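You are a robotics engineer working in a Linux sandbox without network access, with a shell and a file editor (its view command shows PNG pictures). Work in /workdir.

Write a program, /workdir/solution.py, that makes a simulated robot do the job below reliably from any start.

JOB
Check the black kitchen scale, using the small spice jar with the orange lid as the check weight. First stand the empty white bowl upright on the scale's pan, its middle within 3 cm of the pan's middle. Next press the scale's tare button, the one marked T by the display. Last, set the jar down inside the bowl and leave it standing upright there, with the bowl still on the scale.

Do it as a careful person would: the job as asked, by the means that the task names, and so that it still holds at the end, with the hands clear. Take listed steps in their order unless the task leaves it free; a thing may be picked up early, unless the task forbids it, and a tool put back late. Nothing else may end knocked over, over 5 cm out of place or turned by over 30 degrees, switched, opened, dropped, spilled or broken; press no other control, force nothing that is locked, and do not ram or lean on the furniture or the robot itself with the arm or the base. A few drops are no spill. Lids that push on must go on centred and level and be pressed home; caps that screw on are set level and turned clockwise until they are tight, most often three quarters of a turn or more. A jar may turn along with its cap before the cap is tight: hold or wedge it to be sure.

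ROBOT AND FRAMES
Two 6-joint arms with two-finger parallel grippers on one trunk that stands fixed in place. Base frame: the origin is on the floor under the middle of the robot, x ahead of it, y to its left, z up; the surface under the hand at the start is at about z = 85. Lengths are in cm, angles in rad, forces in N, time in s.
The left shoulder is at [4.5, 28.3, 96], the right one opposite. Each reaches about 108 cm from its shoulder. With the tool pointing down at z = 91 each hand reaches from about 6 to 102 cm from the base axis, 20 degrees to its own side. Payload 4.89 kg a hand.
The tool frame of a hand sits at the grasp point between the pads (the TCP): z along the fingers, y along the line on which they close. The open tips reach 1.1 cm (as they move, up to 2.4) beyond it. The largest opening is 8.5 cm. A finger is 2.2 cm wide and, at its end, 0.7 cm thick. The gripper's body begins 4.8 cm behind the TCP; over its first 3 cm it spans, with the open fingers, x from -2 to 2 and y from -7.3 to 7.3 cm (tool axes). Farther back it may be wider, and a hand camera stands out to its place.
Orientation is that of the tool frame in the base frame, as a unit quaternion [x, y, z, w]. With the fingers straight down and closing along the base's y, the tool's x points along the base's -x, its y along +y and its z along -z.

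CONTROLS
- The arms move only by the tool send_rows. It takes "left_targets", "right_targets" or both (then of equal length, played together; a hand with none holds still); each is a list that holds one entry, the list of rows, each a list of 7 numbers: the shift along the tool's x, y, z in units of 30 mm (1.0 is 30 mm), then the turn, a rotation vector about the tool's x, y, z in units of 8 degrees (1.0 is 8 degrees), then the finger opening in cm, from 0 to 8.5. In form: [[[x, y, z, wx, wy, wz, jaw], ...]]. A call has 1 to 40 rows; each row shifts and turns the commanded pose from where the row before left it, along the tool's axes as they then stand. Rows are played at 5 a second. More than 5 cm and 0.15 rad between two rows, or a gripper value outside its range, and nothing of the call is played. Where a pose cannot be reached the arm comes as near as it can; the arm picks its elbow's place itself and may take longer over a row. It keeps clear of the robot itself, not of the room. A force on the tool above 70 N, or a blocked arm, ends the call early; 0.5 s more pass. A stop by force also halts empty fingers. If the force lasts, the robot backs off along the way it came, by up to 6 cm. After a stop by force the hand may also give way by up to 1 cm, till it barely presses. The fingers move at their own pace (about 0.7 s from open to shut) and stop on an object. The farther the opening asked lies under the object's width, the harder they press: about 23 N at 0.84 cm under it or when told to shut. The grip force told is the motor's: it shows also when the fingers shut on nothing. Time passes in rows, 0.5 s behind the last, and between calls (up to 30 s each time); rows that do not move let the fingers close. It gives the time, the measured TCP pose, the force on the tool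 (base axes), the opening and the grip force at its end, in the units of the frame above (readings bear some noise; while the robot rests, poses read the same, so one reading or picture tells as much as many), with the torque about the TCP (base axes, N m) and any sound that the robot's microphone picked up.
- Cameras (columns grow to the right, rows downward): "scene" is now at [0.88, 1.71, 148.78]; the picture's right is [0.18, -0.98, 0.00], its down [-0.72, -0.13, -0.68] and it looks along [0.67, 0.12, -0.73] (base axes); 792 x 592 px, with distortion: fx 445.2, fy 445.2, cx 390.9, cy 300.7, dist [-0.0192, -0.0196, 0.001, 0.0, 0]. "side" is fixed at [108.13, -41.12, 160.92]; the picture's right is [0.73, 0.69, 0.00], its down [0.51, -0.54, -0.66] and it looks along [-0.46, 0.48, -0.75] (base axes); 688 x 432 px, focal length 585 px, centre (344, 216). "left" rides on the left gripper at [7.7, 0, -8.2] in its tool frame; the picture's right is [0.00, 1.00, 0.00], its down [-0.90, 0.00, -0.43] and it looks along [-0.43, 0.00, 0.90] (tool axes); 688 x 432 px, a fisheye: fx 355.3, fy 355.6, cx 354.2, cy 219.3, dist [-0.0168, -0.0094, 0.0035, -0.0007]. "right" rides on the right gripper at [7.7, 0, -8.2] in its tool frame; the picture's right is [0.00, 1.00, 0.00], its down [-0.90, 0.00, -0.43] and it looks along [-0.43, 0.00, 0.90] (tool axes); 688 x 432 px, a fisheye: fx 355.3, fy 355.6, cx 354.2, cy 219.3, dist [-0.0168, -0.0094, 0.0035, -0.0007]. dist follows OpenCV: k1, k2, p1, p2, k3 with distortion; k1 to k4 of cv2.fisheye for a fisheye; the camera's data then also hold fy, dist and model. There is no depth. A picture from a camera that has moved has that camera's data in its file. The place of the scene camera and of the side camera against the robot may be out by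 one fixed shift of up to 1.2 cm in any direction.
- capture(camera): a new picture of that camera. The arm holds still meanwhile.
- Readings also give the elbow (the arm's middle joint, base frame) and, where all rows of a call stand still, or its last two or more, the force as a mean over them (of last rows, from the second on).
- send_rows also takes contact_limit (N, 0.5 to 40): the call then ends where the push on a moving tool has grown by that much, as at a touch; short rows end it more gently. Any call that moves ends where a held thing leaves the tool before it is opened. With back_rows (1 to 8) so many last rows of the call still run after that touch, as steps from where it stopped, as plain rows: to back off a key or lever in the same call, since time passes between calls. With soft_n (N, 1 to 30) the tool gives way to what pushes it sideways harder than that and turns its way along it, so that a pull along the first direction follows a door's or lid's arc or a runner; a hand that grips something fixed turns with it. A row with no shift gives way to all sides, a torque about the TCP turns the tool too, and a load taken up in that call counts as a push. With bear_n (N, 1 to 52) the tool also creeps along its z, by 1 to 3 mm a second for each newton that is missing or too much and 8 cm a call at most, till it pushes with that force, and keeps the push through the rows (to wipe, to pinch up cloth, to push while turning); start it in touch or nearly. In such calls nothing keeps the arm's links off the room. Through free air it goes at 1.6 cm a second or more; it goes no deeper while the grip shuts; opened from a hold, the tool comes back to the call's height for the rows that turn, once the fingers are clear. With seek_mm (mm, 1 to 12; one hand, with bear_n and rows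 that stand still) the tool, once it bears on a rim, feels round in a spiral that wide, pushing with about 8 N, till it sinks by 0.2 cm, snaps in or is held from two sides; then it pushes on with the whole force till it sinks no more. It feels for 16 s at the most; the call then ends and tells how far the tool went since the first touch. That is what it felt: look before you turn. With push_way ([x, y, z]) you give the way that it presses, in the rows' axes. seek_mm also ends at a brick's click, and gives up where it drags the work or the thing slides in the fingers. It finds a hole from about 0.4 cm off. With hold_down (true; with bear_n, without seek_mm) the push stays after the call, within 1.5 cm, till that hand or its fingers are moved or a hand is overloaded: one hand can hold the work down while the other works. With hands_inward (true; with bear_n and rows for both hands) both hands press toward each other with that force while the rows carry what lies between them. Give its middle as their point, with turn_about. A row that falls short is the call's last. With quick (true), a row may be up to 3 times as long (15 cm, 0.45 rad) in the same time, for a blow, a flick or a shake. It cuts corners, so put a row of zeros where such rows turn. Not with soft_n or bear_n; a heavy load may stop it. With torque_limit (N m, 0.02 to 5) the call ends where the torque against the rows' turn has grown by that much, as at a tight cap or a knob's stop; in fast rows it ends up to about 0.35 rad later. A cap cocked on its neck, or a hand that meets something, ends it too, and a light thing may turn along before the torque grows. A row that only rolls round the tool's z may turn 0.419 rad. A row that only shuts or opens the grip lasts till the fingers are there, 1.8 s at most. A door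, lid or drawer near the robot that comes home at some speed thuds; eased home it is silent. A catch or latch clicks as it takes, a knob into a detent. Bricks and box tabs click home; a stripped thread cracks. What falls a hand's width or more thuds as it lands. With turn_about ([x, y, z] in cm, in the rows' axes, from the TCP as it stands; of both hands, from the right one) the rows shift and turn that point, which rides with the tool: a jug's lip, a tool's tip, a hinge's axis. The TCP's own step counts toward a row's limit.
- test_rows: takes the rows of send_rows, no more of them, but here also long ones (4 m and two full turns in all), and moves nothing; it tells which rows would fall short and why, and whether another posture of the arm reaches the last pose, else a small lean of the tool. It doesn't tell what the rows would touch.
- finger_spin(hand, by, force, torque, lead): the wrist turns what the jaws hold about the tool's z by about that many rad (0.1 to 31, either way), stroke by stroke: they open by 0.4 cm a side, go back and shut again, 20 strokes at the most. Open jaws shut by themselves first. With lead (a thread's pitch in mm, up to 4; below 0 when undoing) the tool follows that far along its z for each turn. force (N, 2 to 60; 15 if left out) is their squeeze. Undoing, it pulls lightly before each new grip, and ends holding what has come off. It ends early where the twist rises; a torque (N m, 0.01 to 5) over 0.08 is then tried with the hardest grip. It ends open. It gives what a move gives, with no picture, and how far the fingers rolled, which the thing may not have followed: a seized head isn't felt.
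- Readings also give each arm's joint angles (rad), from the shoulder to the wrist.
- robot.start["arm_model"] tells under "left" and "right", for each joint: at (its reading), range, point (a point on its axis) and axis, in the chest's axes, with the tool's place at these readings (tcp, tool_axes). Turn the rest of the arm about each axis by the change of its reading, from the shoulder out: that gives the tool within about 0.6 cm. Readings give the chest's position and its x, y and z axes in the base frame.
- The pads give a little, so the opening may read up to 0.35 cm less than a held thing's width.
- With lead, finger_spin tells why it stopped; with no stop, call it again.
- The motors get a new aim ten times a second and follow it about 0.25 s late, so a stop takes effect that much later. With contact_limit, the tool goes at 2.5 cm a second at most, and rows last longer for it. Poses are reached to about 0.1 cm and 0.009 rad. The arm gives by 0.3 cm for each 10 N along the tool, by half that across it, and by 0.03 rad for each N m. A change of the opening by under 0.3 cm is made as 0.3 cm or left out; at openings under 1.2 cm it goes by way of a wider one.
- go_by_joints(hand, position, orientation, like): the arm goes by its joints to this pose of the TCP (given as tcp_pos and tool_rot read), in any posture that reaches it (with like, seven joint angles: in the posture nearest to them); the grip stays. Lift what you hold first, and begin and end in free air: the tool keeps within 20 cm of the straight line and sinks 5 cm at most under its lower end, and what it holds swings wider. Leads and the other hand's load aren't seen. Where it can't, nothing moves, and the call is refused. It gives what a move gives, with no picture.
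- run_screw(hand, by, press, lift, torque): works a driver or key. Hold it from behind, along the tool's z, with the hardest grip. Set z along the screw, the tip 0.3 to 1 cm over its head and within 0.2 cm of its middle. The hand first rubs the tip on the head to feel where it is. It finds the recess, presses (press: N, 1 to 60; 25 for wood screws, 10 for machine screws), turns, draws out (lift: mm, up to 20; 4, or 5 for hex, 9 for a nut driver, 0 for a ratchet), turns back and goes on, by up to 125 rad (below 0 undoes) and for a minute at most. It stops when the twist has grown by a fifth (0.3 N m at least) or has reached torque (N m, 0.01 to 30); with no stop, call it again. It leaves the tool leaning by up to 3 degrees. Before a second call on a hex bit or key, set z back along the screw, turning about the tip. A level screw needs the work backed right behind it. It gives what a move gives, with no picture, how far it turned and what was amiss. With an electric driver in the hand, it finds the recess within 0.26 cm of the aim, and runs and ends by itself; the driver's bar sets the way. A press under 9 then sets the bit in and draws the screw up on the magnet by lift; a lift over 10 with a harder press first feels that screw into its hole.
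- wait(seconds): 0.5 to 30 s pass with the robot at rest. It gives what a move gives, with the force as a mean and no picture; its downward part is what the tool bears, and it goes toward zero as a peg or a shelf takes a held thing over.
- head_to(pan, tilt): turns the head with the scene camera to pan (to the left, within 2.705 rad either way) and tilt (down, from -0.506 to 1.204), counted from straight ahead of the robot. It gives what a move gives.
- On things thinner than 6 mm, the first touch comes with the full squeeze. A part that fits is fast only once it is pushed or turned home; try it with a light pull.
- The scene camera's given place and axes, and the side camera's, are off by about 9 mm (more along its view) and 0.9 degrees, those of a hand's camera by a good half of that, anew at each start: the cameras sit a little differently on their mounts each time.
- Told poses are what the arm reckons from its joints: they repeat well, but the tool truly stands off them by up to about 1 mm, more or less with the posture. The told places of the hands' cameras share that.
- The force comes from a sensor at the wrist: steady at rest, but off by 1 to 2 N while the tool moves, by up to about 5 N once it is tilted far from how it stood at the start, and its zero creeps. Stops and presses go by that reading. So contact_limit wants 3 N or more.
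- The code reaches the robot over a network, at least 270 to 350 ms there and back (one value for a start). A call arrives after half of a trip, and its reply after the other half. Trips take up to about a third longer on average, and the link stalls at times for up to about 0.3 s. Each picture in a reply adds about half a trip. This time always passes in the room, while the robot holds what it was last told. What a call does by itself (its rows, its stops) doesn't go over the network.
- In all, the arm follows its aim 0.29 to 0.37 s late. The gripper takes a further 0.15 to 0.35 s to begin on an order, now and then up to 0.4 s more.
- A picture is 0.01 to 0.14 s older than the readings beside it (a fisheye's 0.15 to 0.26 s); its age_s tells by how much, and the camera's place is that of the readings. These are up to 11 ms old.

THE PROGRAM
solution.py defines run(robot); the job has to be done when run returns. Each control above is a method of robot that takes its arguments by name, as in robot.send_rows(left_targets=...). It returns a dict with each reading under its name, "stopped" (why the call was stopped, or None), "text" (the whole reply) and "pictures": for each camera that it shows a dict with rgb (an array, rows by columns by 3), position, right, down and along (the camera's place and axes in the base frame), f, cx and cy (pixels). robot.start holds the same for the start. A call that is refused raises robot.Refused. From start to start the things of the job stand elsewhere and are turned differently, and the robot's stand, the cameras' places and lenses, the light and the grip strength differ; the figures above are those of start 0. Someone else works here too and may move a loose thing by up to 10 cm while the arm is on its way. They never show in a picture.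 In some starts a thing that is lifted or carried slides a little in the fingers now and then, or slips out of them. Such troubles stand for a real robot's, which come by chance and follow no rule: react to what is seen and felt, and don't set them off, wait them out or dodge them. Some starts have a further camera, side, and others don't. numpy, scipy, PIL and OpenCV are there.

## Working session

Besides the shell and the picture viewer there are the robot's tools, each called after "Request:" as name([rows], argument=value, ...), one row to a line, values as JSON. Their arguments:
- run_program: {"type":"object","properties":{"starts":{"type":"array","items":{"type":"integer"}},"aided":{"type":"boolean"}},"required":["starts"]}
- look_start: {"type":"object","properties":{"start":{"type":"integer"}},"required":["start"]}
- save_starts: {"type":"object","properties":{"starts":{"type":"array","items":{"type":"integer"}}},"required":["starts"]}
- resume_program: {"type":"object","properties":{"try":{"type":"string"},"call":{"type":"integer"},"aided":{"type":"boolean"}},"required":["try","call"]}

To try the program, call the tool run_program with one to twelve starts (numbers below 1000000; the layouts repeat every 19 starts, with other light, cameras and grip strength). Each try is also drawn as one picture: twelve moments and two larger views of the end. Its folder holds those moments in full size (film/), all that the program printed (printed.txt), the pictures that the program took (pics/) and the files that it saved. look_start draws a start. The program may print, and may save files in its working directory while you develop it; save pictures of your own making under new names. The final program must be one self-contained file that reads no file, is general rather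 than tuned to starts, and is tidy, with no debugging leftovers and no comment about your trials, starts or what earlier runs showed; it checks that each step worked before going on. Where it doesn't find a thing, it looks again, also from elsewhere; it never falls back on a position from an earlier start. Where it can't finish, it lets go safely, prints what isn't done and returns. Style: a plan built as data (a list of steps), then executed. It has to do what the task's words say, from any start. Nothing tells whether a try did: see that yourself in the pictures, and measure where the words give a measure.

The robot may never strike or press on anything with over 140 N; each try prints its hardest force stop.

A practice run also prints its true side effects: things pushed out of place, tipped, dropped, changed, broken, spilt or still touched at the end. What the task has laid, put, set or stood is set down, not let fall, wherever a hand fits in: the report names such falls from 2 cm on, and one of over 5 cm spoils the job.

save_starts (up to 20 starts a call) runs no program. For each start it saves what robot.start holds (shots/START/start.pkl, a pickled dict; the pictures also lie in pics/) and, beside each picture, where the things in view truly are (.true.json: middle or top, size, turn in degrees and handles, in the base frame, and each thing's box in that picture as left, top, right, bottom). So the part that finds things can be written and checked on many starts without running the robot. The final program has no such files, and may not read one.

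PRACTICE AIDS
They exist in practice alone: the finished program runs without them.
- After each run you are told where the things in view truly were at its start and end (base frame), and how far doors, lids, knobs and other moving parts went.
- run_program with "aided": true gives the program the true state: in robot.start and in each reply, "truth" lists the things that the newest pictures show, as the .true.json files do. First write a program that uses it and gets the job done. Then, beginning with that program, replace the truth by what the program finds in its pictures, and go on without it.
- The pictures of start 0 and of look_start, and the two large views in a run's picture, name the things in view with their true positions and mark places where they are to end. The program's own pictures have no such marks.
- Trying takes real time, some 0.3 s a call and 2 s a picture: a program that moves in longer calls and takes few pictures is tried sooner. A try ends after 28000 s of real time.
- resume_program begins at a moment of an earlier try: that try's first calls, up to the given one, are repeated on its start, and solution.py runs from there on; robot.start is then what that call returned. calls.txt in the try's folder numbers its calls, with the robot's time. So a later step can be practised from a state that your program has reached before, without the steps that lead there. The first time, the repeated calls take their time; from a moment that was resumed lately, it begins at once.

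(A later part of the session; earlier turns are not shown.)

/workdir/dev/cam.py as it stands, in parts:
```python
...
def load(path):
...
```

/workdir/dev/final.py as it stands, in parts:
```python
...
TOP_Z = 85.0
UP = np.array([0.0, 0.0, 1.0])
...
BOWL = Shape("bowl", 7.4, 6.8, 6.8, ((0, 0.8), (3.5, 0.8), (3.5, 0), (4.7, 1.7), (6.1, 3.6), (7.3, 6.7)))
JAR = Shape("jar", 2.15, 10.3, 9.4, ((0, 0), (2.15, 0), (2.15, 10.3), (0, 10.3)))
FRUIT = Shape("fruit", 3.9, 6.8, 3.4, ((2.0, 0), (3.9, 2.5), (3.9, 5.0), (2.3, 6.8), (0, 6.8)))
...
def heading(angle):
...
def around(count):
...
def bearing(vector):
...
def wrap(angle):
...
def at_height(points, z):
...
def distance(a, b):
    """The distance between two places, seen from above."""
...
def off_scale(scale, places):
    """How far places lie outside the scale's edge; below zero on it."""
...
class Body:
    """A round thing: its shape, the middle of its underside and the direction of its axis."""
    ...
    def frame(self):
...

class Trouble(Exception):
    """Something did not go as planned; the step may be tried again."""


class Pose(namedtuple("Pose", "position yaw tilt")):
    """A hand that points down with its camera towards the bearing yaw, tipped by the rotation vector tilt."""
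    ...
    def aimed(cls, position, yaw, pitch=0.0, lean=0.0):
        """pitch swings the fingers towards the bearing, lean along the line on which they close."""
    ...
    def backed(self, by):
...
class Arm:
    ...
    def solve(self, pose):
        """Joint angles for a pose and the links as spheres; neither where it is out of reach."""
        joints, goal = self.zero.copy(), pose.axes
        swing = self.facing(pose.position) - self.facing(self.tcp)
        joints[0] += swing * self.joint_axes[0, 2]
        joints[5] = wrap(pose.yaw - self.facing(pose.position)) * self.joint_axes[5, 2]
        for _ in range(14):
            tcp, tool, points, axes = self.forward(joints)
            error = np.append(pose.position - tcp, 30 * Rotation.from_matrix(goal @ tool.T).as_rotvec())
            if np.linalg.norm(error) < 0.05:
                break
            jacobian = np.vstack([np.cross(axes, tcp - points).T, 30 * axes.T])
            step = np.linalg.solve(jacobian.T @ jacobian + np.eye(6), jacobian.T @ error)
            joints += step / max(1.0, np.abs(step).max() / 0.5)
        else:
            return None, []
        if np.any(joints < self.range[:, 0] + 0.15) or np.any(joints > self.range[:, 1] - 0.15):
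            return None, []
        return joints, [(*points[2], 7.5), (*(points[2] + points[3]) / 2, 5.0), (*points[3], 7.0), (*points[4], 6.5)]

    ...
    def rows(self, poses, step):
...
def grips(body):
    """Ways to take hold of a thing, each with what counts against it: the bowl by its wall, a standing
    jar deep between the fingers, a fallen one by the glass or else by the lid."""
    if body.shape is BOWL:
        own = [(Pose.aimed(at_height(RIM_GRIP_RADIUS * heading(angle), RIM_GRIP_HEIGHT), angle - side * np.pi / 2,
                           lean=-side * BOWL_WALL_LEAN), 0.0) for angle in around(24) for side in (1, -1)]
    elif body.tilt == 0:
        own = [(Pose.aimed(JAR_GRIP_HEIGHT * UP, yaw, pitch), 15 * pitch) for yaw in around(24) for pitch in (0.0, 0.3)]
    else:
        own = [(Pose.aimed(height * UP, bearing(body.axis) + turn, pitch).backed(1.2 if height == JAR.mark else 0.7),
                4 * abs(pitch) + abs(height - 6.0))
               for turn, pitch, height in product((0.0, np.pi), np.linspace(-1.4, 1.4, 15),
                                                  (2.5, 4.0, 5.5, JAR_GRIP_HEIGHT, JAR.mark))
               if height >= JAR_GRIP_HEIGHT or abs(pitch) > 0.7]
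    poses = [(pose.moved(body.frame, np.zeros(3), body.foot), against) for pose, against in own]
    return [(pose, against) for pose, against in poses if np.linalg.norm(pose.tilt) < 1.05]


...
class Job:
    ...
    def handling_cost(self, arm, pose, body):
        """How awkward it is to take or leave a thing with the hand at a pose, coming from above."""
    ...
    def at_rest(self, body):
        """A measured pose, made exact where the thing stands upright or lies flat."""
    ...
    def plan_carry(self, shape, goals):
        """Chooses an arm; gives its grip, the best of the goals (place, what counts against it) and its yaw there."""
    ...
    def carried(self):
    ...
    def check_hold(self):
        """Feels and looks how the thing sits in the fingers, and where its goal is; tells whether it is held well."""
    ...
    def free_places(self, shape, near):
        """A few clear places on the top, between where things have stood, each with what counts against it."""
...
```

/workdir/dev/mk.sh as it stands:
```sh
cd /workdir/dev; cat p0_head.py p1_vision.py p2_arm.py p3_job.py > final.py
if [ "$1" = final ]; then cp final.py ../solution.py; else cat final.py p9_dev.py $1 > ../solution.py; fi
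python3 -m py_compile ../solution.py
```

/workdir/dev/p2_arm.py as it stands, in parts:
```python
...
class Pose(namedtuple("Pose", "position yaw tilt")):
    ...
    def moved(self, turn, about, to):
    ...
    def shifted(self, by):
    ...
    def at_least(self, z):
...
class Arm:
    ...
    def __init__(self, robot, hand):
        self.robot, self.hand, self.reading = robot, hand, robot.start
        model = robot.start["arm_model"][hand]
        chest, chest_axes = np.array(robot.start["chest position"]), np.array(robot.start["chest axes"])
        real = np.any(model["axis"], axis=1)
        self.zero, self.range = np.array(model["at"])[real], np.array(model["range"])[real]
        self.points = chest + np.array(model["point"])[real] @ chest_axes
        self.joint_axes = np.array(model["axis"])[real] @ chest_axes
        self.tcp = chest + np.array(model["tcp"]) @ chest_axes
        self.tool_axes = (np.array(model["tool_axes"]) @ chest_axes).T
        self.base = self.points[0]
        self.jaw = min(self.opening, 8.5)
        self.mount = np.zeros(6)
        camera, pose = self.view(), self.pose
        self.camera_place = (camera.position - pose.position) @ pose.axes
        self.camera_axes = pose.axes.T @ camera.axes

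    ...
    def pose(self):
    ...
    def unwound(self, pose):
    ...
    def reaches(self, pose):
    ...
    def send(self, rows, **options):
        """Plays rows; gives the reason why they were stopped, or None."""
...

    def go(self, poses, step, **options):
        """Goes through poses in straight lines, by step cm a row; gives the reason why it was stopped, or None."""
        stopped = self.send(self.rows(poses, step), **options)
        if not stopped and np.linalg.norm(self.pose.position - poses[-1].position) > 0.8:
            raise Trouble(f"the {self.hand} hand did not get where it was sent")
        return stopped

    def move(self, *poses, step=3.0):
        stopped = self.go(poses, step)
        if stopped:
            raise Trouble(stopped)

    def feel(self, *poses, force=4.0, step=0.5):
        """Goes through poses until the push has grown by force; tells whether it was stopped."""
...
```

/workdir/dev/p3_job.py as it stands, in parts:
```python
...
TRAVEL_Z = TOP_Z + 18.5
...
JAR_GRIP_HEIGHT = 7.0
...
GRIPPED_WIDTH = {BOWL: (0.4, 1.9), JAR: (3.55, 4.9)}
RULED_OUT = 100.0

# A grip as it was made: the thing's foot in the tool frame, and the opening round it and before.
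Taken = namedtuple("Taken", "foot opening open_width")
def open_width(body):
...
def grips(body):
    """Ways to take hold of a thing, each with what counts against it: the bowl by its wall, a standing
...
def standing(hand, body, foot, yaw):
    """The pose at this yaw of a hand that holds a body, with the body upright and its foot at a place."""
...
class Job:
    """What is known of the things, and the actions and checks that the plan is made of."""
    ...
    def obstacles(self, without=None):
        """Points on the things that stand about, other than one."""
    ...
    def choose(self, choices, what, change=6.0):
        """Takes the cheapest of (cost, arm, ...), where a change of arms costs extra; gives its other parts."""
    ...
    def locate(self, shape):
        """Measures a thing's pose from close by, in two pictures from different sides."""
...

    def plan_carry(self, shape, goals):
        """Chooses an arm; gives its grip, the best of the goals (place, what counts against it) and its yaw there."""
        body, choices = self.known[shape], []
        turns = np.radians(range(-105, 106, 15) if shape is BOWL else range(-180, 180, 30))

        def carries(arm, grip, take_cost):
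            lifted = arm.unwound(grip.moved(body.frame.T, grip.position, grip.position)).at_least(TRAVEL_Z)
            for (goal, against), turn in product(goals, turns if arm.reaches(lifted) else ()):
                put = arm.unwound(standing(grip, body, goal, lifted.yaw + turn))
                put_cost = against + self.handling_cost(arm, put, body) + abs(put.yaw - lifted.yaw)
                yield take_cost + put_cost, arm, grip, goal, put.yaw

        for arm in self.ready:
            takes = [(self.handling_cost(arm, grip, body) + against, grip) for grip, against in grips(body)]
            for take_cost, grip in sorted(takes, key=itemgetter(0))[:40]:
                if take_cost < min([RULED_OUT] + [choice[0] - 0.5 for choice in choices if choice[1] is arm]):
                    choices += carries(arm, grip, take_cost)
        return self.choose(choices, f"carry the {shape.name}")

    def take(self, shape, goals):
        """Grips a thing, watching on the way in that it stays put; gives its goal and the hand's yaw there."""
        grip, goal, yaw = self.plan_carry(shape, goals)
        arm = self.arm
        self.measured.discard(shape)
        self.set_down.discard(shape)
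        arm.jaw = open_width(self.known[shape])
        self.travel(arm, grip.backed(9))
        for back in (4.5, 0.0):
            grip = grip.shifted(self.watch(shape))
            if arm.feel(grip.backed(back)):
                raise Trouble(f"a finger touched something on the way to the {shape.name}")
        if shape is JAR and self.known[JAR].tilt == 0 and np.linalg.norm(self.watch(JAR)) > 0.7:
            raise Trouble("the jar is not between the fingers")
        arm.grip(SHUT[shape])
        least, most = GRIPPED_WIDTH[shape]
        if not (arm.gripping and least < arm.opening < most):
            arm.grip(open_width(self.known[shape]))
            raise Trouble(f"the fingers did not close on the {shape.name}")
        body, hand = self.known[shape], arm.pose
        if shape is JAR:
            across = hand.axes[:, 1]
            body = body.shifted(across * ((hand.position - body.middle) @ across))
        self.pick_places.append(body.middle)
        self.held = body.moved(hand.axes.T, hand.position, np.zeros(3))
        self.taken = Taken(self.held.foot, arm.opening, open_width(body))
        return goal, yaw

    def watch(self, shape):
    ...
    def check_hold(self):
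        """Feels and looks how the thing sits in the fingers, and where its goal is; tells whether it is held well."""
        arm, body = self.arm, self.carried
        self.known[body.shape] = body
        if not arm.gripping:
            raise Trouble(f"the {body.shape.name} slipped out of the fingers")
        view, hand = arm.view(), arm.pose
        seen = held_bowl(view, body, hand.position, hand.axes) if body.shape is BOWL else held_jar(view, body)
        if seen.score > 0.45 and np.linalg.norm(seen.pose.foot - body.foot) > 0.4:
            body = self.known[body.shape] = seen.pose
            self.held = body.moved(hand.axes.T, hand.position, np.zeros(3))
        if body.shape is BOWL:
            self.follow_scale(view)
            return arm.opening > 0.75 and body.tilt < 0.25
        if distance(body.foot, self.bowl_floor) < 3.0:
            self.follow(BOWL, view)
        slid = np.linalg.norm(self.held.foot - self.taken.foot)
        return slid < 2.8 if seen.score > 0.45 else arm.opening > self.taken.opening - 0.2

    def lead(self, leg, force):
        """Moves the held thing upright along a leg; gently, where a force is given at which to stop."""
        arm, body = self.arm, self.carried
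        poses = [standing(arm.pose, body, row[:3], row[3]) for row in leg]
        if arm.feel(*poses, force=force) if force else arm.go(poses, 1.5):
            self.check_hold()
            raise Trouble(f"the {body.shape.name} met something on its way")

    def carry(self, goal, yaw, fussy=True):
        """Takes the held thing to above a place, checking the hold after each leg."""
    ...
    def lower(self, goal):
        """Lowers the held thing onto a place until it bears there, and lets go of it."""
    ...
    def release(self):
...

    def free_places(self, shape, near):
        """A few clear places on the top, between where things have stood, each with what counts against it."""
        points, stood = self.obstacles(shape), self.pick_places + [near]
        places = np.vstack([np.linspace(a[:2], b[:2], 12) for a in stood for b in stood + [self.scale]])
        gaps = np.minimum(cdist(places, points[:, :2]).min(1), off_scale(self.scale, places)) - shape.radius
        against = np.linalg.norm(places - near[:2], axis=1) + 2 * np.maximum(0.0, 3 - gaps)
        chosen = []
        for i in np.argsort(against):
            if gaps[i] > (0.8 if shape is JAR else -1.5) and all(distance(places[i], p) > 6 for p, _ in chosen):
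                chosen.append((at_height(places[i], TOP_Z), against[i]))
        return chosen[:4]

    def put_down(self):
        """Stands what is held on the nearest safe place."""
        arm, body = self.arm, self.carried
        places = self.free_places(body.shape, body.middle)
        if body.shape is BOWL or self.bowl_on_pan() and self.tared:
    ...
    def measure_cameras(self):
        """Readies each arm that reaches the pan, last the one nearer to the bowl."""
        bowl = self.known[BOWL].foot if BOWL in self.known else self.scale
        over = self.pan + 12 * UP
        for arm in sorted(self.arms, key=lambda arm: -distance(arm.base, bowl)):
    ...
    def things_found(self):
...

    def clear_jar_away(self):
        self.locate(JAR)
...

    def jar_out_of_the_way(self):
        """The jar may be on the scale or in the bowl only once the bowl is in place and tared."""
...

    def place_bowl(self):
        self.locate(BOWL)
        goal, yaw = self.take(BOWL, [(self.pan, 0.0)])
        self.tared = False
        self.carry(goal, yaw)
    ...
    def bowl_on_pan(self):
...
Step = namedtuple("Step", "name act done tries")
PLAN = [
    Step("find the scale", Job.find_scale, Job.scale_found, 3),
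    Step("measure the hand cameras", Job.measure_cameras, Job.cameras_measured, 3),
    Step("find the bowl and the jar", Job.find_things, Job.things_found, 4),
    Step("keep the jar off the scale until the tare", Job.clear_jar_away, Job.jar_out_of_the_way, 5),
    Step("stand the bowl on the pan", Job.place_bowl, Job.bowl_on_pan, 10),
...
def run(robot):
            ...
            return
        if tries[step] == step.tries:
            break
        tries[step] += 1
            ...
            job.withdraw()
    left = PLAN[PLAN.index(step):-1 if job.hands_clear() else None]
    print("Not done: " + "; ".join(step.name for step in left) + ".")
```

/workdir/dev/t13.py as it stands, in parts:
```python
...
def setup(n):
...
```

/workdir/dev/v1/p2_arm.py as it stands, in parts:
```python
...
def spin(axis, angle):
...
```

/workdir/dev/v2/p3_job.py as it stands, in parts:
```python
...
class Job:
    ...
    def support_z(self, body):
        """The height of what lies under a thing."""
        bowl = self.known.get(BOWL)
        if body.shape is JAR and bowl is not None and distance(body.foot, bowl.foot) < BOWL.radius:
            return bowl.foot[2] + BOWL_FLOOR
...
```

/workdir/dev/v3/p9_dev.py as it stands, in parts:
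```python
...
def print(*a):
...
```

```bash
cd /workdir/dev; python3 - <<'E'
def sub(fn, a, b):
    s=open(fn).read(); assert s.count(a)==1,(fn,a,s.count(a)); open(fn,'w').write(s.replace(a,b))
sub('p2_arm.py','''        if np.any(joints < self.range[:, 0] + 0.15) or np.any(joints > self.range[:, 1] - 0.15):
            return None, []
''','''        at_an_end = np.any(joints < self.range[:, 0] + 0.15) or np.any(joints > self.range[:, 1] - 0.15)
        if at_an_end or abs(joints[4] - np.pi / 2) > WRIST_BEND:
            return None, []
''')
sub('p2_arm.py','''class Trouble(Exception):''','''# Bent farther than this, the wrist folds the hand against the forearm and the arm no longer follows its rows.
WRIST_BEND = 0.85


class Trouble(Exception):''')
sub('p3_job.py','''        own = [(Pose.aimed(height * UP, bearing(body.axis) + turn, pitch).backed(1.2 if height == JAR.mark else 0.7),
                4 * abs(pitch) + abs(height - 6.0))
               for turn, pitch, height in product((0.0, np.pi), np.linspace(-1.4, 1.4, 15),
''','''        own = [(Pose.aimed(height * UP, bearing(body.axis) + turn, pitch).backed(1.2 if height == JAR.mark else 0.7),
                4 * abs(pitch) + abs(height - 6.0))
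               for turn, pitch, height in product((0.0, np.pi), np.linspace(-0.8, 0.8, 9),
''')
E
sh mk.sh; cat > t18.py <<'E'
import sys, numpy as np, time
from multiprocessing import Pool
from final import *
from t13 import setup
def one(seed):
    rng=np.random.default_rng(seed); n=seed%19
    J=setup(n); J.known[BOWL]=Body(BOWL,J.pan); home=J.known[JAR].foot; J.pick_places=[home,]
    J.tared=True; J.set_down={BOWL}
    while True:
        mid=at_height(home+(J.pan-home)*rng.uniform(0,0.7)+np.append(rng.normal(0,6,2),0),TOP_Z+JAR.radius); a=at_height(heading(rng.uniform(-3.2,3.2)),0.0)
        jar=Body(JAR,mid-5.15*a,a)
        if off_scale(J.scale,jar.surface).min()>0 and cdist(jar.surface,J.known[FRUIT].surface).min()>0.2: break
    J.known[JAR]=jar
    goals=[(J.bowl_floor,0.0)]+[(p,3+0.3*c) for p,c in J.free_places(JAR,jar.middle)]
    t=time.time()
    try: g,goal,yaw=J.plan_carry(JAR,goals); ok=True
    except Trouble: ok=False
    top=[min(J.handling_cost(arm,Pose.aimed(at_height(jar.foot+h*a,TOP_Z+JAR.radius+0.7),bearing(a)+k),jar) for h in (2.5,4,5.5,7) for k in (0,np.pi)) for arm in J.ready]
    return n,ok,round(float(off_scale(J.scale,jar.middle)),1),round(np.degrees(wrap(bearing(a)-J.scale[2]-np.pi/2))),J.costs,np.round(top),round(time.time()-t,1)
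if __name__=='__main__':
    with Pool(4) as p: R=p.map(one,range(114))
    print(sum(r[1] for r in R),len(R),'top grip possible among failed:',sum(min(r[5])<100 for r in R if not r[1]), 'max time',max(r[6] for r in R))
    for r in R:
        if not r[1]: print(r)
E
nproc; time python3 t18.py
```

```text
2
80 114 top grip possible among failed: 28 max time 5.8
(1, False, 3.4, -78, [999.0, 999.0], array([1.]), 0.1)
(2, False, 10.2, 120, [999.0, 999.0], array([1.]), 0.1)
(12, False, 5.1, 129, [999.0, 999.0], array([1.]), 0.1)
(15, False, 7.8, -102, [999.0, 999.0], array([1., 2.]), 0.3)
(16, False, 4.5, 21, [999.0, 999.0], array([109.]), 0.2)
(18, False, 8.5, 42, [999.0, 999.0], array([inf, inf]), 0.3)
(1, False, 8.1, -37, [999.0, 999.0], array([1.]), 0.1)
(2, False, 6.9, 128, [999.0, 999.0], array([1.]), 0.1)
(5, False, 7.8, -43, [999.0, 999.0], array([1., 1.]), 0.3)
(10, False, 5.6, -89, [999.0, 999.0], array([2., 2.]), 0.3)
(14, False, 2.3, 180, [999.0, 999.0], array([143.]), 0.2)
(15, False, 27.5, 10, [999.0, 999.0], array([2., 1.]), 0.3)
(16, False, 9.1, 60, [999.0, 999.0], array([1.]), 0.1)
(2, False, 7.2, 109, [999.0, 999.0], array([1.]), 0.1)
(4, False, 6.7, 27, [999.0, 999.0], array([2.]), 0.2)
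(7, False, 4.1, -10, [999.0, 999.0], array([110., 110.]), 0.3)
(10, False, 6.5, -35, [999.0, 999.0], array([1., 1.]), 0.2)
(11, False, 8.0, 1, [999.0, 999.0], array([2., 1.]), 0.2)
(16, False, 8.6, -62, [999.0, 999.0], array([7.]), 0.1)
(2, False, 11.6, 83, [999.0, 999.0], array([1.]), 0.1)
(4, False, 7.5, -7, [999.0, 999.0], array([1.]), 0.2)
(7, False, 10.2, -25, [999.0, 999.0], array([1., 1.]), 0.3)
(8, False, 19.0, -10, [999.0, 999.0], array([1., 1.]), 0.3)
(11, False, 5.9, -22, [999.0, 999.0], array([1., 1.]), 0.3)
(4, False, 7.8, -30, [999.0, 999.0], array([1.]), 0.1)
(11, False, 7.4, -44, [999.0, 999.0], array([4., 3.]), 0.3)
(2, False, 13.6, 105, [999.0, 999.0], array([1.]), 0.1)
(7, False, 6.1, -102, [999.0, 999.0], array([287.,  inf]), 0.3)
(9, False, 12.0, -77, [999.0, 999.0], array([1., 2.]), 0.3)
(10, False, 2.7, -43, [999.0, 999.0], array([300., 335.]), 0.3)
(12, False, 7.4, -4, [999.0, 999.0], array([1.]), 0.1)
(15, False, 10.2, 29, [999.0, 999.0], array([2., 1.]), 0.1)
(16, False, 13.4, -32, [999.0, 999.0], array([1.]), 0.0)
(18, False, 10.3, -3, [999.0, 999.0], array([inf,  1.]), 0.2)
real	0m44.276s
user	1m27.087s
sys	0m0.274s
```

```bash
cd /workdir/dev; python3 - <<'E'
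def sub(fn, a, b):
    s=open(fn).read(); assert s.count(a)==1,(fn,a,s.count(a)); open(fn,'w').write(s.replace(a,b))
def between(fn, a, b, new):
    s=open(fn).read(); i=s.index(a); j=s.index(b,i); open(fn,'w').write(s[:i]+new+s[j:])
sub('p2_arm.py','''        self.mount = np.zeros(6)
''','''        self.mount, self.knocks = np.zeros(6), 0
''')
between('p2_arm.py','    def go(self','    def move(self','''    def go(self, poses, step, **options):
        """Goes through poses in straight lines, by step cm a row; gives the reason why it was stopped, or None.
        An arm that has once knocked against something feels its way from then on."""
        if self.knocks:
            options.setdefault("contact_limit", 20.0)
        stopped = self.send(self.rows(poses, step), **options)
        if stopped:
            self.knocks += "passed its limit" in stopped or "blocked" in stopped
        elif np.linalg.norm(self.pose.position - poses[-1].position) > 0.8:
            raise Trouble(f"the {self.hand} hand did not get where it was sent")
        return stopped

''')
between('p3_job.py','    def plan_carry(self','        arm.jaw = open_width(self.known[shape])','''    def takes(self, body):
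        """Ways to take a thing and lift it upright, the cheapest first: (cost, arm, grip, yaw once lifted)."""
        ways = []
        for arm, (grip, against) in product(self.ready, grips(body)):
            cost = self.handling_cost(arm, grip, body) + against
            lifted = arm.unwound(grip.moved(body.frame.T, grip.position, grip.position)).at_least(TRAVEL_Z)
            if cost < RULED_OUT and arm.reaches(lifted):
                ways.append((cost, arm, grip, lifted.yaw))
        return sorted(ways, key=itemgetter(0))

    def plan_carry(self, shape, goals):
        """Chooses an arm; gives its grip, the best of the goals (place, what counts against it) and its yaw there."""
        body, choices = self.known[shape], []
        turns = np.radians(range(-105, 106, 15) if shape is BOWL else range(-180, 180, 30))
        for take_cost, arm, grip, yaw in self.takes(body):
            if all(take_cost < cost - 0.5 for cost, other, *_ in choices if other is arm):
                for (goal, against), turn in product(goals, turns):
                    put = arm.unwound(standing(grip, body, goal, yaw + turn))
                    put_cost = against + self.handling_cost(arm, put, body) + abs(put.yaw - yaw)
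                    choices.append((take_cost + put_cost, arm, grip, goal, put.yaw))
        return self.choose(choices, f"carry the {shape.name}")

    def take(self, shape, grip):
        """Grips a thing, watching on the way in that it stays put."""
        arm = self.arm
        self.measured.discard(shape)
        self.set_down.discard(shape)
''')
sub('p3_job.py','''        self.taken = Taken(self.held.foot, arm.opening, open_width(body))
        return goal, yaw
''','''        self.taken = Taken(self.held.foot, arm.opening, open_width(body))
''')
sub('p3_job.py','''        slid = np.linalg.norm(self.held.foot - self.taken.foot)
        return slid < 2.8 if seen.score > 0.45 else arm.opening > self.taken.opening - 0.2
''','''        return np.linalg.norm(self.held.foot - self.taken.foot) < 1.5 and arm.opening > self.taken.opening - 0.2
''')
sub('p3_job.py','''        poses = [standing(arm.pose, body, row[:3], row[3]) for row in leg]
''','''        poses = [standing(arm.pose, body, row[:3], row[3]) for row in leg]
        if np.linalg.norm(poses[0].tilt) > WRIST_BEND + 0.05:
            raise Trouble(f"the {body.shape.name} cannot be held upright in this grip")
''')
between('p3_job.py','    def free_places(self','    def put_down(self','''    def free_places(self, body, room=None):
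        """A few clear places on the top, between where things have stood, each with what counts against it."""
        points, stood = self.obstacles(body.shape), self.pick_places + [body.middle]
        places = np.vstack([np.linspace(a[:2], b[:2], 12) for a in stood for b in stood + [self.scale]])
        gaps = np.minimum(cdist(places, points[:, :2]).min(1), off_scale(self.scale, places))
        gaps -= room or STANDING_ROOM[body.shape]
        against = np.linalg.norm(places - body.middle[:2], axis=1) + 2 * np.maximum(0.0, 3 - gaps)
        chosen = []
        for i in np.argsort(against):
            if gaps[i] > 0 and all(distance(places[i], place) > 6 for place, _ in chosen):
                chosen.append((at_height(places[i], TOP_Z), against[i]))
        return chosen[:4]

    def turn_jar(self):
        """Takes a lying jar from straight above, and lays it down again so that it can be stood up."""
        jar, choices = self.known[JAR], []
        above = [Pose.aimed(jar.foot + along * jar.axis + 0.7 * UP, bearing(jar.axis) + side)
                 for along, side in product((4.0, 5.5, JAR_GRIP_HEIGHT), (0.0, np.pi))]
        takes = [(self.handling_cost(arm, grip, jar), arm, grip) for arm, grip in product(self.ready, above)]
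        for (place, against), turn in product(self.free_places(jar, LYING_ROOM), around(8)):
            motion = spin(UP, turn), jar.middle, place + JAR.radius * UP
            for (later_cost, *_), (take_cost, arm, grip) in product(self.takes(jar.moved(*motion))[:1], takes):
                put = grip.moved(*motion)
                put_cost = 0.3 * against + self.handling_cost(arm, put, jar) + later_cost
                choices.append((take_cost + put_cost, arm, grip, put))
        grip, put = self.choose(choices, "turn the fallen jar")
        self.take(JAR, grip)
        lifted, over = self.arm.pose.shifted(4 * UP), put.shifted(4 * UP)
        if self.arm.feel(lifted, lifted._replace(position=over.position), over, force=8.0):
            raise Trouble("the jar met something on its way")
        self.arm.feel(put.shifted(-1.0 * UP), step=0.2)
        self.known[JAR] = self.carried
        self.release()

''')
sub('p3_job.py','''self.free_places(body.shape, body.middle)''','''self.free_places(body)''')
sub('p3_job.py','''RULED_OUT = 100.0
''','''STANDING_ROOM, LYING_ROOM = {BOWL: 5.9, JAR: 3.0}, 6.0
RULED_OUT = 100.0
''')
between('p3_job.py','    def clear_jar_away(self','    def jar_out_of_the_way','''    def fetch_jar(self, goals):
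        """Carries the jar to above the best of some goals, and gives that; nothing if it had to be turned first."""
        jar = self.known[JAR]
        if jar.tilt > 1.2 and not self.takes(jar):
            return self.turn_jar()
        grip, goal, yaw = self.plan_carry(JAR, goals)
        self.take(JAR, grip)
        self.measured.discard(BOWL)
        self.carry(goal, yaw)
        return goal

    def clear_jar_away(self):
        self.locate(JAR)
        if not self.jar_out_of_the_way():
            goal = self.fetch_jar(self.free_places(self.known[JAR]))
            if goal is not None:
                self.lower(goal)

''')
sub('p3_job.py','''        goal, yaw = self.take(BOWL, [(self.pan, 0.0)])
''','''        grip, goal, yaw = self.plan_carry(BOWL, [(self.pan, 0.0)])
        self.take(BOWL, grip)
''')
sub('p3_job.py','''        if tries[step] == step.tries:
''','''        if tries[step] == step.tries or sum(arm.knocks for arm in job.arms) > 2:
''')
E
grep -n "def place_jar" -A 26 p3_job.py
```

```text
634:    def place_jar(self):
635-        if BOWL not in self.measured:
636-            self.locate(BOWL)
637-            if not self.bowl_on_pan():
638-                return
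639-        self.locate(JAR)
640-        if self.jar_in_bowl():
641-            return
642-        goals = [(self.bowl_floor, 0.0)]
643-        if self.known[JAR].tilt > 0:
644-            goals += [(place, 3 + 0.3 * against) for place, against in self.free_places(JAR, self.known[JAR].middle)]
645-        goal, yaw = self.take(JAR, goals)
646-        self.measured.discard(BOWL)
647-        self.carry(goal, yaw)
648-        if goal[2] == TOP_Z:
649-            return self.lower(goal)
650-        if not self.bowl_on_pan():
651-            raise Trouble("the bowl has left the pan's middle")
652-        self.lower(self.bowl_floor)
653-        self.set_down.add(JAR)
654-        self.locate(BOWL)
655-        self.locate(JAR)
656-
657-    def jar_in_bowl(self):
658-        jar = self.known[JAR]
659-        return (JAR in self.set_down and self.measured >= {BOWL, JAR} and jar.tilt == 0
660-                and distance(jar.foot, self.bowl_floor) < 1.5)
```

```bash
cd /workdir/dev; python3 - <<'E'
def sub(fn, a, b):
    s=open(fn).read(); assert s.count(a)==1,(fn,a,s.count(a)); open(fn,'w').write(s.replace(a,b))
def between(fn, a, b, new):
    s=open(fn).read(); i=s.index(a); j=s.index(b,i); open(fn,'w').write(s[:i]+new+s[j:])
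s=open('p3_job.py').read()
i=s.index('    def turn_jar(self'); j=s.index('    def put_down(self'); turn=s[i:j]
open('p3_job.py','w').write(s[:i]+s[j:])
between('p3_job.py','    def fetch_jar(self','    def place_bowl(self',turn+'''    def jar_can_be_stood_up(self):
        return JAR not in self.measured or self.known[JAR].tilt < 1.2 or bool(self.takes(self.known[JAR]))

    def clear_jar_away(self):
        self.locate(JAR)
        if not self.jar_out_of_the_way():
            grip, goal, yaw = self.plan_carry(JAR, self.free_places(self.known[JAR]))
            self.take(JAR, grip)
            self.carry(goal, yaw)
            self.lower(goal)

    def jar_out_of_the_way(self):
        """The jar may be on the scale or in the bowl only once the bowl is in place and tared."""
        if not self.pick_places or not self.things_found() or self.bowl_on_pan() and self.tared:
            return True
        jar = self.known[JAR]
        in_bowl = distance(jar.middle, self.bowl_floor) < BOWL.radius - 2
        return not in_bowl and off_scale(self.scale, jar.surface).min() > -0.5

''')
sub('p3_job.py','''        bowl = self.known[BOWL]
        return (BOWL in self.set_down and bowl.tilt == 0''','''        bowl = self.known.get(BOWL)
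        return (bowl is not None and BOWL in self.set_down and bowl.tilt == 0''')
sub('p3_job.py','''self.free_places(JAR, self.known[JAR].middle)]
        goal, yaw = self.take(JAR, goals)
''','''self.free_places(self.known[JAR])]
        grip, goal, yaw = self.plan_carry(JAR, goals)
        self.take(JAR, grip)
''')
sub('p3_job.py','''        jar = self.known[JAR]
        return (JAR in self.set_down and self.measured >= {BOWL, JAR} and jar.tilt == 0
''','''        jar = self.known.get(JAR)
        return (self.measured >= {BOWL, JAR} and JAR in self.set_down and jar.tilt == 0
''')
sub('p3_job.py','''    Step("keep the jar off''','''    Step("turn a fallen jar so that it can be stood up", Job.turn_jar, Job.jar_can_be_stood_up, 3),
    Step("keep the jar off''')
between('p3_job.py','    left = PLAN[PLAN','.")\n','''    print("Not done: " + "; ".join(step.name for step in PLAN if not step.done(job)) + "''')
E
tail -32 p3_job.py; sh mk.sh; awk 'length>120{print FILENAME": "FNR": "length}' p0*.py p1*.py p2*.py p3*.py
sed -i 's/J.free_places(JAR,jar.middle)/J.free_places(jar)/' t18.py; python3 - <<'E'
s=open('/workdir/dev/t18.py').read()
s=s.replace("    top=[","""    if not ok:
        class Done(Exception): pass
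        def tk(*a): raise Done()
        J.take=tk; J.measured={JAR}
        try: ok='can' if J.jar_can_be_stood_up() else J.turn_jar()
        except Done: ok='turn'
        except Trouble: ok=False
    top=[""").replace("sum(r[1] for r in R)","collections.Counter(r[1] for r in R)").replace("import sys,","import collections, sys,").replace("if not r[1]: print","if r[1] in (False,'can'): print")
open('/workdir/dev/t18.py','w').write(s)
E
time python3 t18.py; python3 t13.py | head -4
```

```text
    Step("find the scale", Job.find_scale, Job.scale_found, 3),
    Step("measure the hand cameras", Job.measure_cameras, Job.cameras_measured, 3),
    Step("find the bowl and the jar", Job.find_things, Job.things_found, 4),
    Step("turn a fallen jar so that it can be stood up", Job.turn_jar, Job.jar_can_be_stood_up, 3),
    Step("keep the jar off the scale until the tare", Job.clear_jar_away, Job.jar_out_of_the_way, 5),
    Step("stand the bowl on the pan", Job.place_bowl, Job.bowl_on_pan, 10),
    Step("press the tare button", Job.press_tare, Job.scale_tared, 7),
    Step("stand the jar in the bowl", Job.place_jar, Job.jar_in_bowl, 10),
    Step("take the hands away", Job.withdraw, Job.hands_clear, 2),
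]


def run(robot):
    """Always works on the first step of the plan whose result does not hold."""
    job, tries = Job(robot), Counter()
    while True:
        step = next((step for step in PLAN if not step.done(job)), None)
        if step is None:
            print("Done.")
            return
        if tries[step] == step.tries or sum(arm.knocks for arm in job.arms) > 2:
            break
        tries[step] += 1
        try:
            step.act(job)
        except (Trouble, ValueError, robot.Refused) as trouble:
            print(f"{step.name}: {trouble}")
            job.let_go()
    if job.arm and job.scale_found():
        with suppress(Trouble, robot.Refused):
            job.withdraw()
    print("Not done: " + "; ".join(step.name for step in PLAN if not step.done(job)) + ".")
Counter({True: 80, 'turn': 24, False: 10}) 114 top grip possible among failed: 4 max time 10.7
(12, False, 5.1, 129, [999.0, 999.0], array([1.]), 0.3)
(16, False, 4.5, 21, [119.6, 999.0], array([109.]), 1.2)
(18, False, 8.5, 42, [999.0, 999.0], array([inf, inf]), 5.1)
(10, False, 5.6, -89, [999.0, 999.0], array([2., 2.]), 0.7)
(14, False, 2.3, 180, [999.0, 999.0], array([143.]), 0.3)
(7, False, 4.1, -10, [123.6, 124.6], array([110., 110.]), 2.6)
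(16, False, 8.6, -62, [120.2, 999.0], array([7.]), 1.2)
(11, False, 5.9, -22, [999.0, 999.0], array([1., 1.]), 0.5)
(7, False, 6.1, -102, [303.0, 999.0], array([287.,  inf]), 1.7)
(10, False, 2.7, -43, [999.0, 999.0], array([300., 335.]), 0.2)
0 ['left', 'right'] [[0.5, 0.3], [4.7, 4.3], [3.0, 5.5]] 0.4 2.0 s
1 ['left'] [[0.2, 999.0], [4.7, 999.0], [1.7, 999.0]] 0.3 0.9 s
2 ['left'] [[0.0, 999.0], [4.9, 999.0], [5.7, 999.0]] 0.2 1.2 s
3 ['left', 'right'] [[0.0, 0.0], [4.7, 4.3], [2.6, 5.5]] 0.5 2.2 s
real	1m5.805s
user	2m7.648s
sys	0m0.306s
```

Request:
run_program(starts=[102], aided=true)

```text
start 102: the program ran to its end; ended at 196 s after 89 calls; force stops 0; side effects: none; picture: runs/021_start102/film.png
truly, at the start (base frame, cm): cereal bowl middle [85.7, -10.7, 88.4], turned 165.0 degrees; kitchen scale pan top [72.8, 4.9, 86.8], turned -45.0 degrees; kitchen scale tare button middle [69.3, -6.4, 86.9], slid to -0.0 (shut 0.0, open 0.2); spice jar middle [56.3, 13.7, 90.0], turned 150.0 degrees; cereal bowl top [85.7, -10.7, 85.8], turned 165.0 degrees; lid middle [56.3, 13.7, 94.4], turned 150.0 degrees; apple middle [64.4, 24.8, 88.3], turned -135.0 degrees; kitchen scale middle [71.5, 3.6, 85.9], turned -45.0 degrees
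truly, at the end (base frame, cm): cereal bowl middle [72.9, 5.4, 90.2], turned 165.0 degrees; kitchen scale pan top [72.8, 4.9, 86.8], turned -45.0 degrees; kitchen scale tare button middle [69.3, -6.4, 86.9], slid to -0.0 (shut 0.0, open 0.2); spice jar middle [72.9, 5.3, 92.6], turned 149.0 degrees; cereal bowl top [72.9, 5.4, 87.6], turned 165.0 degrees; apple middle [64.4, 24.8, 88.3], turned -135.0 degrees
truly, parts that move: kitchen scale tare button slides from 0 (shut) to 2 (open) mm: -0 at the start, -0 to 1.1 on the way, -0 at the end; top drawer slides from 0 (shut) to 475 (open) mm: 0 at the start, 0 to 0 on the way, 0 at the end
stand the bowl on the pan: the bowl has been moved
Done.
```

```bash
cd /workdir/dev; cat > x_topple.py <<'E'

# ---- practice-only: topple the jar on purpose, to exercise the recovery
_carry = Job.carry
def _topple(self, goal, yaw, fussy=True):
    rng = np.random.default_rng(int(abs(sum(self.robot.start['left_tcp_pos']) * 1000 + self.robot.start['pictures']['scene']['f'] * 1000)))
    if not getattr(self, '_dropped', False) and self.held.shape is JAR:
        self._dropped = True
        arm, body = self.arm, self.carried
        arm.move(arm.pose.shifted(1.5 * UP), step=0.5)
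        way = self.scale[2] + np.pi / 2 + rng.uniform(%s)
        foot = self.carried.foot
        arm.move(arm.pose.moved(spin(at_height(heading(way + np.pi / 2), 0.0), 0.55), foot, foot), step=1.0)
        print('TOPPLE towards %%.0f' %% np.degrees(way))
        arm.grip(8.5); arm.move(arm.pose.backed(9), step=1.0); arm.grip(3.2)
        self.check_hold()
    return _carry(self, goal, yaw, fussy)
Job.carry = _topple
E
python3 -c "open('x_tmp.py','w').write(open('x_topple.py').read() % '-1.2, 1.2')"; sh mk.sh x_tmp.py
```

```text
(no output)
```

Request:
run_program(starts=[53,54,55,58], aided=true)

```text
start 53: the program ran to its end; ended at 302 s after 129 calls; force stops 0; side effects: none; picture: runs/022_start53/film.png
truly, at the start (base frame, cm): cereal bowl middle [78.4, -19.0, 88.4], turned -135.0 degrees; kitchen scale pan top [72.6, 0.6, 86.8], turned -45.0 degrees; kitchen scale tare button middle [69.2, -10.6, 86.9], slid to -0.0 (shut 0.0, open 0.2); spice jar middle [53.9, 10.0, 90.0], turned 145.0 degrees; cereal bowl top [78.4, -19.0, 85.8], turned -135.0 degrees; lid middle [53.9, 10.0, 94.4], turned 145.0 degrees; apple middle [64.3, 20.6, 88.3], turned -135.0 degrees; kitchen scale middle [71.3, -0.6, 85.9], turned -45.0 degrees
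truly, at the end (base frame, cm): cereal bowl middle [72.7, 1.2, 90.2], turned -136.0 degrees; kitchen scale pan top [72.6, 0.6, 86.8], turned -45.0 degrees; kitchen scale tare button middle [69.2, -10.6, 86.9], slid to -0.0 (shut 0.0, open 0.2); spice jar middle [73.0, 1.0, 92.6], turned 57.0 degrees; cereal bowl top [72.7, 1.2, 87.6], turned -136.0 degrees; apple middle [64.3, 20.6, 88.3], turned -135.0 degrees
truly, parts that move: kitchen scale tare button slides from 0 (shut) to 2 (open) mm: -0 at the start, -0 to 1 on the way, -0 at the end; top drawer slides from 0 (shut) to 475 (open) mm: 0 at the start, 0 to 0 on the way, 0 at the end
stand the bowl on the pan: the bowl has been moved
TOPPLE towards -12
stand the jar in the bowl: the jar slipped out of the fingers
stand the jar in the bowl: there is no room or reach to carry the jar
Done.

start 54: the program ran to its end; ended at 153 s after 70 calls; force stops 0; side effects: spice jar tipped; picture: runs/022_start54/film.png
truly, at the start (base frame, cm): cereal bowl middle [73.5, 54.5, 88.4], turned 0.0 degrees; kitchen scale pan top [53.0, 55.8, 86.8], turned 0.0 degrees; kitchen scale tare button middle [58.5, 45.4, 86.9], slid to -0.0 (shut 0.0, open 0.2); spice jar middle [34.1, 47.3, 90.0], turned -163.0 degrees; cereal bowl top [73.5, 54.5, 85.8], turned 0.0 degrees; lid middle [34.1, 47.3, 94.4], turned -163.0 degrees; apple middle [33.0, 64.0, 88.3], turned -90.0 degrees; kitchen scale middle [53.0, 54.0, 85.9], turned 0.0 degrees
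truly, at the end (base frame, cm): cereal bowl middle [53.0, 56.2, 90.2], turned 0.0 degrees; kitchen scale pan top [53.0, 55.8, 86.8], turned 0.0 degrees; kitchen scale tare button middle [58.5, 45.4, 86.9], slid to -0.0 (shut 0.0, open 0.2); spice jar middle [34.3, 54.7, 87.2], turned -153.0 degrees; cereal bowl top [53.0, 56.2, 87.6], turned 0.0 degrees; lid middle [32.2, 58.6, 87.2], turned -153.0 degrees; kitchen scale middle [53.0, 54.0, 85.9], turned 0.0 degrees; apple middle [33.0, 64.0, 88.3], turned -90.0 degrees
truly, parts that move: kitchen scale tare button slides from 0 (shut) to 2 (open) mm: -0 at the start, -0 to 1.7 on the way, -0 at the end; top drawer slides from 0 (shut) to 475 (open) mm: 0 at the start, 0 to 0 on the way, 0 at the end
TOPPLE towards 108
stand the jar in the bowl: the jar slipped out of the fingers
stand the jar in the bowl: there is no room or reach to carry the jar
turn a fallen jar so that it can be stood up: there is no room or reach to turn the fallen jar
turn a fallen jar so that it can be stood up: there is no room or reach to turn the fallen jar
turn a fallen jar so that it can be stood up: there is no room or reach to turn the fallen jar
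Not done: turn a fallen jar so that it can be stood up; stand the jar in the bowl.

start 55: the program ran to its end; ended at 324 s after 175 calls; force stops 0; side effects: spice jar tipped; picture: runs/022_start55/film.png
truly, at the start (base frame, cm): cereal bowl middle [65.1, -4.9, 88.4], turned 46.0 degrees; kitchen scale pan top [82.5, 14.6, 86.8], turned -45.0 degrees; kitchen scale tare button middle [79.1, 3.4, 86.9], slid to -0.0 (shut 0.0, open 0.2); spice jar middle [53.5, 1.1, 90.0], turned -166.0 degrees; cereal bowl top [65.1, -4.9, 85.8], turned 46.0 degrees; lid middle [53.5, 1.1, 94.4], turned -166.0 degrees; apple middle [74.2, 34.6, 88.3], turned -135.0 degrees; kitchen scale middle [81.2, 13.4, 85.9], turned -45.0 degrees
truly, at the end (base frame, cm): cereal bowl middle [82.9, 14.9, 90.2], turned 45.0 degrees; kitchen scale pan top [82.5, 14.6, 86.8], turned -45.0 degrees; kitchen scale tare button middle [79.1, 3.4, 86.9], slid to -0.0 (shut 0.0, open 0.2); spice jar middle [21.3, 2.0, 6.7], turned 36.0 degrees; cereal bowl top [82.9, 14.9, 87.6], turned 45.0 degrees
truly, parts that move: kitchen scale tare button slides from 0 (shut) to 2 (open) mm: -0 at the start, -0 to 1.6 on the way, -0 at the end
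TOPPLE towards 86
stand the jar in the bowl: the jar slipped out of the fingers
stand the jar in the bowl: the jar cannot be found
find the bowl and the jar: the jar cannot be found
find the bowl and the jar: the jar cannot be found
find the bowl and the jar: the jar cannot be found
find the bowl and the jar: the jar cannot be found
Not done: find the bowl and the jar; stand the jar in the bowl.

start 58: the program ran to its end; ended at 345 s after 184 calls; force stops 0; side effects: spice jar/cap on the floor; spice jar broken; spice jar/cap was pushed out of place; spice jar was dropped, not set down; picture: runs/022_start58/film.png
truly, at the start (base frame, cm): cereal bowl middle [73.5, -10.9, 88.4], turned 128.0 degrees; kitchen scale pan top [84.2, 16.4, 86.8], turned -45.0 degrees; kitchen scale tare button middle [80.8, 5.1, 86.9], slid to -0.0 (shut 0.0, open 0.2); spice jar middle [56.0, 15.9, 90.0], turned 138.0 degrees; cereal bowl top [73.5, -10.9, 85.8], turned 128.0 degrees; lid middle [56.0, 15.9, 94.4], turned 138.0 degrees; apple middle [75.9, 36.3, 88.3], turned -135.0 degrees; kitchen scale middle [82.9, 15.1, 85.9], turned -45.0 degrees
truly, at the end (base frame, cm): cereal bowl middle [84.7, 16.6, 90.2], turned 125.0 degrees; kitchen scale pan top [84.2, 16.4, 86.8], turned -45.0 degrees; kitchen scale tare button middle [80.8, 5.1, 86.9], slid to -0.0 (shut 0.0, open 0.2); spice jar middle [-1029.3, -2196.1, -5998.3], turned 88.0 degrees; cereal bowl top [84.7, 16.6, 87.6], turned 125.0 degrees
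truly, parts that move: kitchen scale tare button slides from 0 (shut) to 2 (open) mm: -0 at the start, -0 to 1.5 on the way, -0 at the end
stand the bowl on the pan: the bowl has been moved
TOPPLE towards 104
stand the jar in the bowl: the jar slipped out of the fingers
stand the jar in the bowl: the jar cannot be found
find the bowl and the jar: the jar cannot be found
find the bowl and the jar: the jar cannot be found
find the bowl and the jar: the jar cannot be found
find the bowl and the jar: the jar cannot be found
Not done: find the bowl and the jar; stand the jar in the bowl.
```

```bash
cd /workdir/dev; grep -n "plan\|DROP\|TOPPLE\|slid" ../runs/022_start53/trace.txt | cut -c1-200; cat > t14.py <<'E'
import pickle, numpy as np
from final import *
from t13 import setup
np.set_printoptions(precision=2,suppress=True,linewidth=200)
r=pickle.load(open('../runs/022_start54/rec.pkl','rb'))
x=r[-1]
J=setup(54%19); J.scale=x['scale']
J.known={s:Body(s,*x['known'][s.name]) for s in (BOWL,JAR,FRUIT)}
print(x['known'],x['truth']['spice jar'])
J.pick_places=[np.array([73.5,54.5,88]),np.array([34.1,47.3,90])]
jar=J.known[JAR]=J.at_rest(J.known[JAR]); arm=J.arms[0]
for along,side in product((2.5,4.0,5.5,7.0),(0,np.pi)):
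    g=Pose.aimed(jar.foot+along*jar.axis+0.7*UP,bearing(jar.axis)+side); print(along,side,round(J.handling_cost(arm,g,jar),1))
for place,against in J.free_places(jar,LYING_ROOM):
    print(place,against,[round(min([w[0] for w in J.takes(jar.moved(spin(UP,t),jar.middle,place+JAR.radius*UP))]+[999])) for t in around(8)])
    for t in around(8):
        laid=jar.moved(spin(UP,t),jar.middle,place+JAR.radius*UP)
        out=[]
        for g,a in grips(laid):
            lifted=arm.unwound(g.moved(laid.frame.T,g.position,g.position)).at_least(TRAVEL_Z)
            out.append((J.handling_cost(arm,g,laid),arm.reaches(g),arm.reaches(lifted)))
        print('   ',round(np.degrees(bearing(laid.axis))),min(out),any(o[1] for o in out),any(o[2] for o in out))
    break
E
python3 t14.py
```

```text
48:    plan carry the bowl right [ 78.51 -26.05  91.1    0.     0.32   0.     0.  ] [72.78  0.64 86.8 ] 0.0 costs [0.5, 0.0]
63:    plan carry the bowl right [ 78.55 -23.    91.1    0.     0.32   0.     0.  ] [72.78  0.64 86.8 ] -0.0 costs [0.3, 0.0]
94:    plan press the tare button right [ 69.24 -10.59  89.4    1.26   0.     0.     0.  ] costs [4.6, 4.1]
98:    plan press the tare button right [ 69.21 -10.59  89.4    1.27   0.     0.     0.  ] costs [4.6, 4.1]
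114:    plan carry the jar right [53.95 10.02 92.    0.52  0.    0.    0.  ] [72.82  1.18 87.6 ] 0.52 costs [5.7, 1.0]
127:TOPPLE towards -12
160:    plan turn the fallen jar right [58.9  12.14 87.85  2.97  0.    0.    0.  ] [55.84 11.73 87.85  1.4   0.    0.    0.  ] costs [15.2, 15.7]
194:    plan carry the jar right [54.62  8.49 87.55 -1.78  0.95 -0.2   0.  ] [72.82  1.19 87.6 ] -0.73 costs [7.1, 9.0]
{'bowl': (array([53.02, 56.18, 86.8 ]), array([0., 0., 1.])), 'jar': (array([37.01, 50.98, 86.68]), array([-0.51,  0.86, -0.01])), 'fruit': (array([32.99, 63.99, 85.  ]), array([0., 0., 1.]))} {'name': 'spice jar', 'centre': [34.3, 54.7, 87.2], 'size': [4.3, 4.3, 10.0], 'yaw': -153.0, 'tilt': 90, 'foot_top_z': [84.6, 89.7]}
2.5 0 1.7
2.5 3.141592653589793 3.6
4.0 0 1.6
4.0 3.141592653589793 4.3
5.5 0 2.3
5.5 3.141592653589793 4.6
7.0 0 5.8
7.0 3.141592653589793 6.6
[34.22 50.98 85.  ] 4.415324755151983 [5, 10, 999, 999, 19, 999, 999, 999]
    -59 (np.float64(0.4315853278612377), True, True) True True
    -14 (np.float64(3.68425418699361), True, True) True True
    31 (np.float64(229.02774487025806), True, False) True True
    76 (np.float64(359.6729531301024), True, True) True True
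    121 (np.float64(11.878797581582546), True, True) True True
    166 (np.float64(inf), False, True) False True
    -149 (inf, False, False) False True
    -104 (inf, False, False) False True
```

```bash
cd /workdir/dev; tail -28 ../runs/022_start54/trace.txt | cut -c1-160; cd ..; python3 - <<'E'
from PIL import Image
import glob
f=sorted(glob.glob('/workdir/runs/022_start54/pics/*.png'))[-2:]
im=[Image.open(x) for x in f]
W=Image.new('RGB',(sum(i.width for i in im),im[0].height)); x=0
for i in im: W.paste(i,(x,0)); x+=i.width
W.save('/workdir/dev/a.png')
E
```

```text
  #65 cap left c[53.0, 56.2, 90.2]/0 s[34.3, 54.7, 87.2]/90
    fit_bowl mid [53.1 56.2 90.3] tilt 1 score 1.00 err 0.15
  #66 t142.9 l n13 cl [31.18, 56.28, 115.72] F [-0.1, 0.5, 0.1] op 8.52 0.1  
  #67 cap left c[53.0, 56.2, 90.2]/0 s[34.3, 54.7, 87.2]/90
    spot_jar mid [31.8 56.8 89. ] tilt 0 score 0.48 err 3.61
    spot_jar mid [34.4 55.4 86.6] tilt 91 score 0.89 err 0.81
  #68 t146.6 l n10 cl [32.12, 58.88, 103.56] F [-0.3, 0.1, 0.3] op 8.52 0.1  
  #69 cap left c[53.0, 56.2, 90.2]/0 s[34.3, 54.7, 87.2]/90
    fit_jar mid [34.1 55.  87. ] tilt 87 score 0.85 err 0.29
    fit_jar mid [32.3 58.8 82.4] tilt 0 score 0.52 err 6.69
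    fit_jar mid [34.  59.5 83.2] tilt 27 score 0.52 err 6.36
    fit_jar mid [33.3 59.8 83.1] tilt 21 score 0.51 err 6.74
    fit_jar mid [30.5 62.5 86.9] tilt 84 score 0.86 err 8.83
    fit_jar mid [30.5 62.5 86.8] tilt 84 score 0.86 err 8.83
    fit_jar mid [34.  54.9 87.6] tilt 94 score 0.89 err 0.49
    fit_jar mid [34.  54.9 87.6] tilt 94 score 0.89 err 0.49
    fit_jar mid [33.3 59.8 83.1] tilt 21 score 0.51 err 6.73
    fit_jar mid [30.5 62.5 86.9] tilt 84 score 0.86 err 8.83
    fit_jar mid [30.5 62.5 86.9] tilt 84 score 0.86 err 8.83
    fit_jar mid [30.5 62.5 86.9] tilt 84 score 0.86 err 8.83
    fit_jar mid [34.  54.9 87.6] tilt 94 score 0.89 err 0.51
    fit_jar mid [34.1 55.  87. ] tilt 87 score 0.85 err 0.29
stand the jar in the bowl: there is no room or reach to carry the jar
turn a fallen jar so that it can be stood up: there is no room or reach to turn the fallen jar
turn a fallen jar so that it can be stood up: there is no room or reach to turn the fallen jar
turn a fallen jar so that it can be stood up: there is no room or reach to turn the fallen jar
  #70 t152.6 l n7 cl [41.56, 47.26, 116.99] F [-0.4, 0.6, -0.5] op 8.52 0.0  
Not done: turn a fallen jar so that it can be stood up; stand the jar in the bowl.
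```

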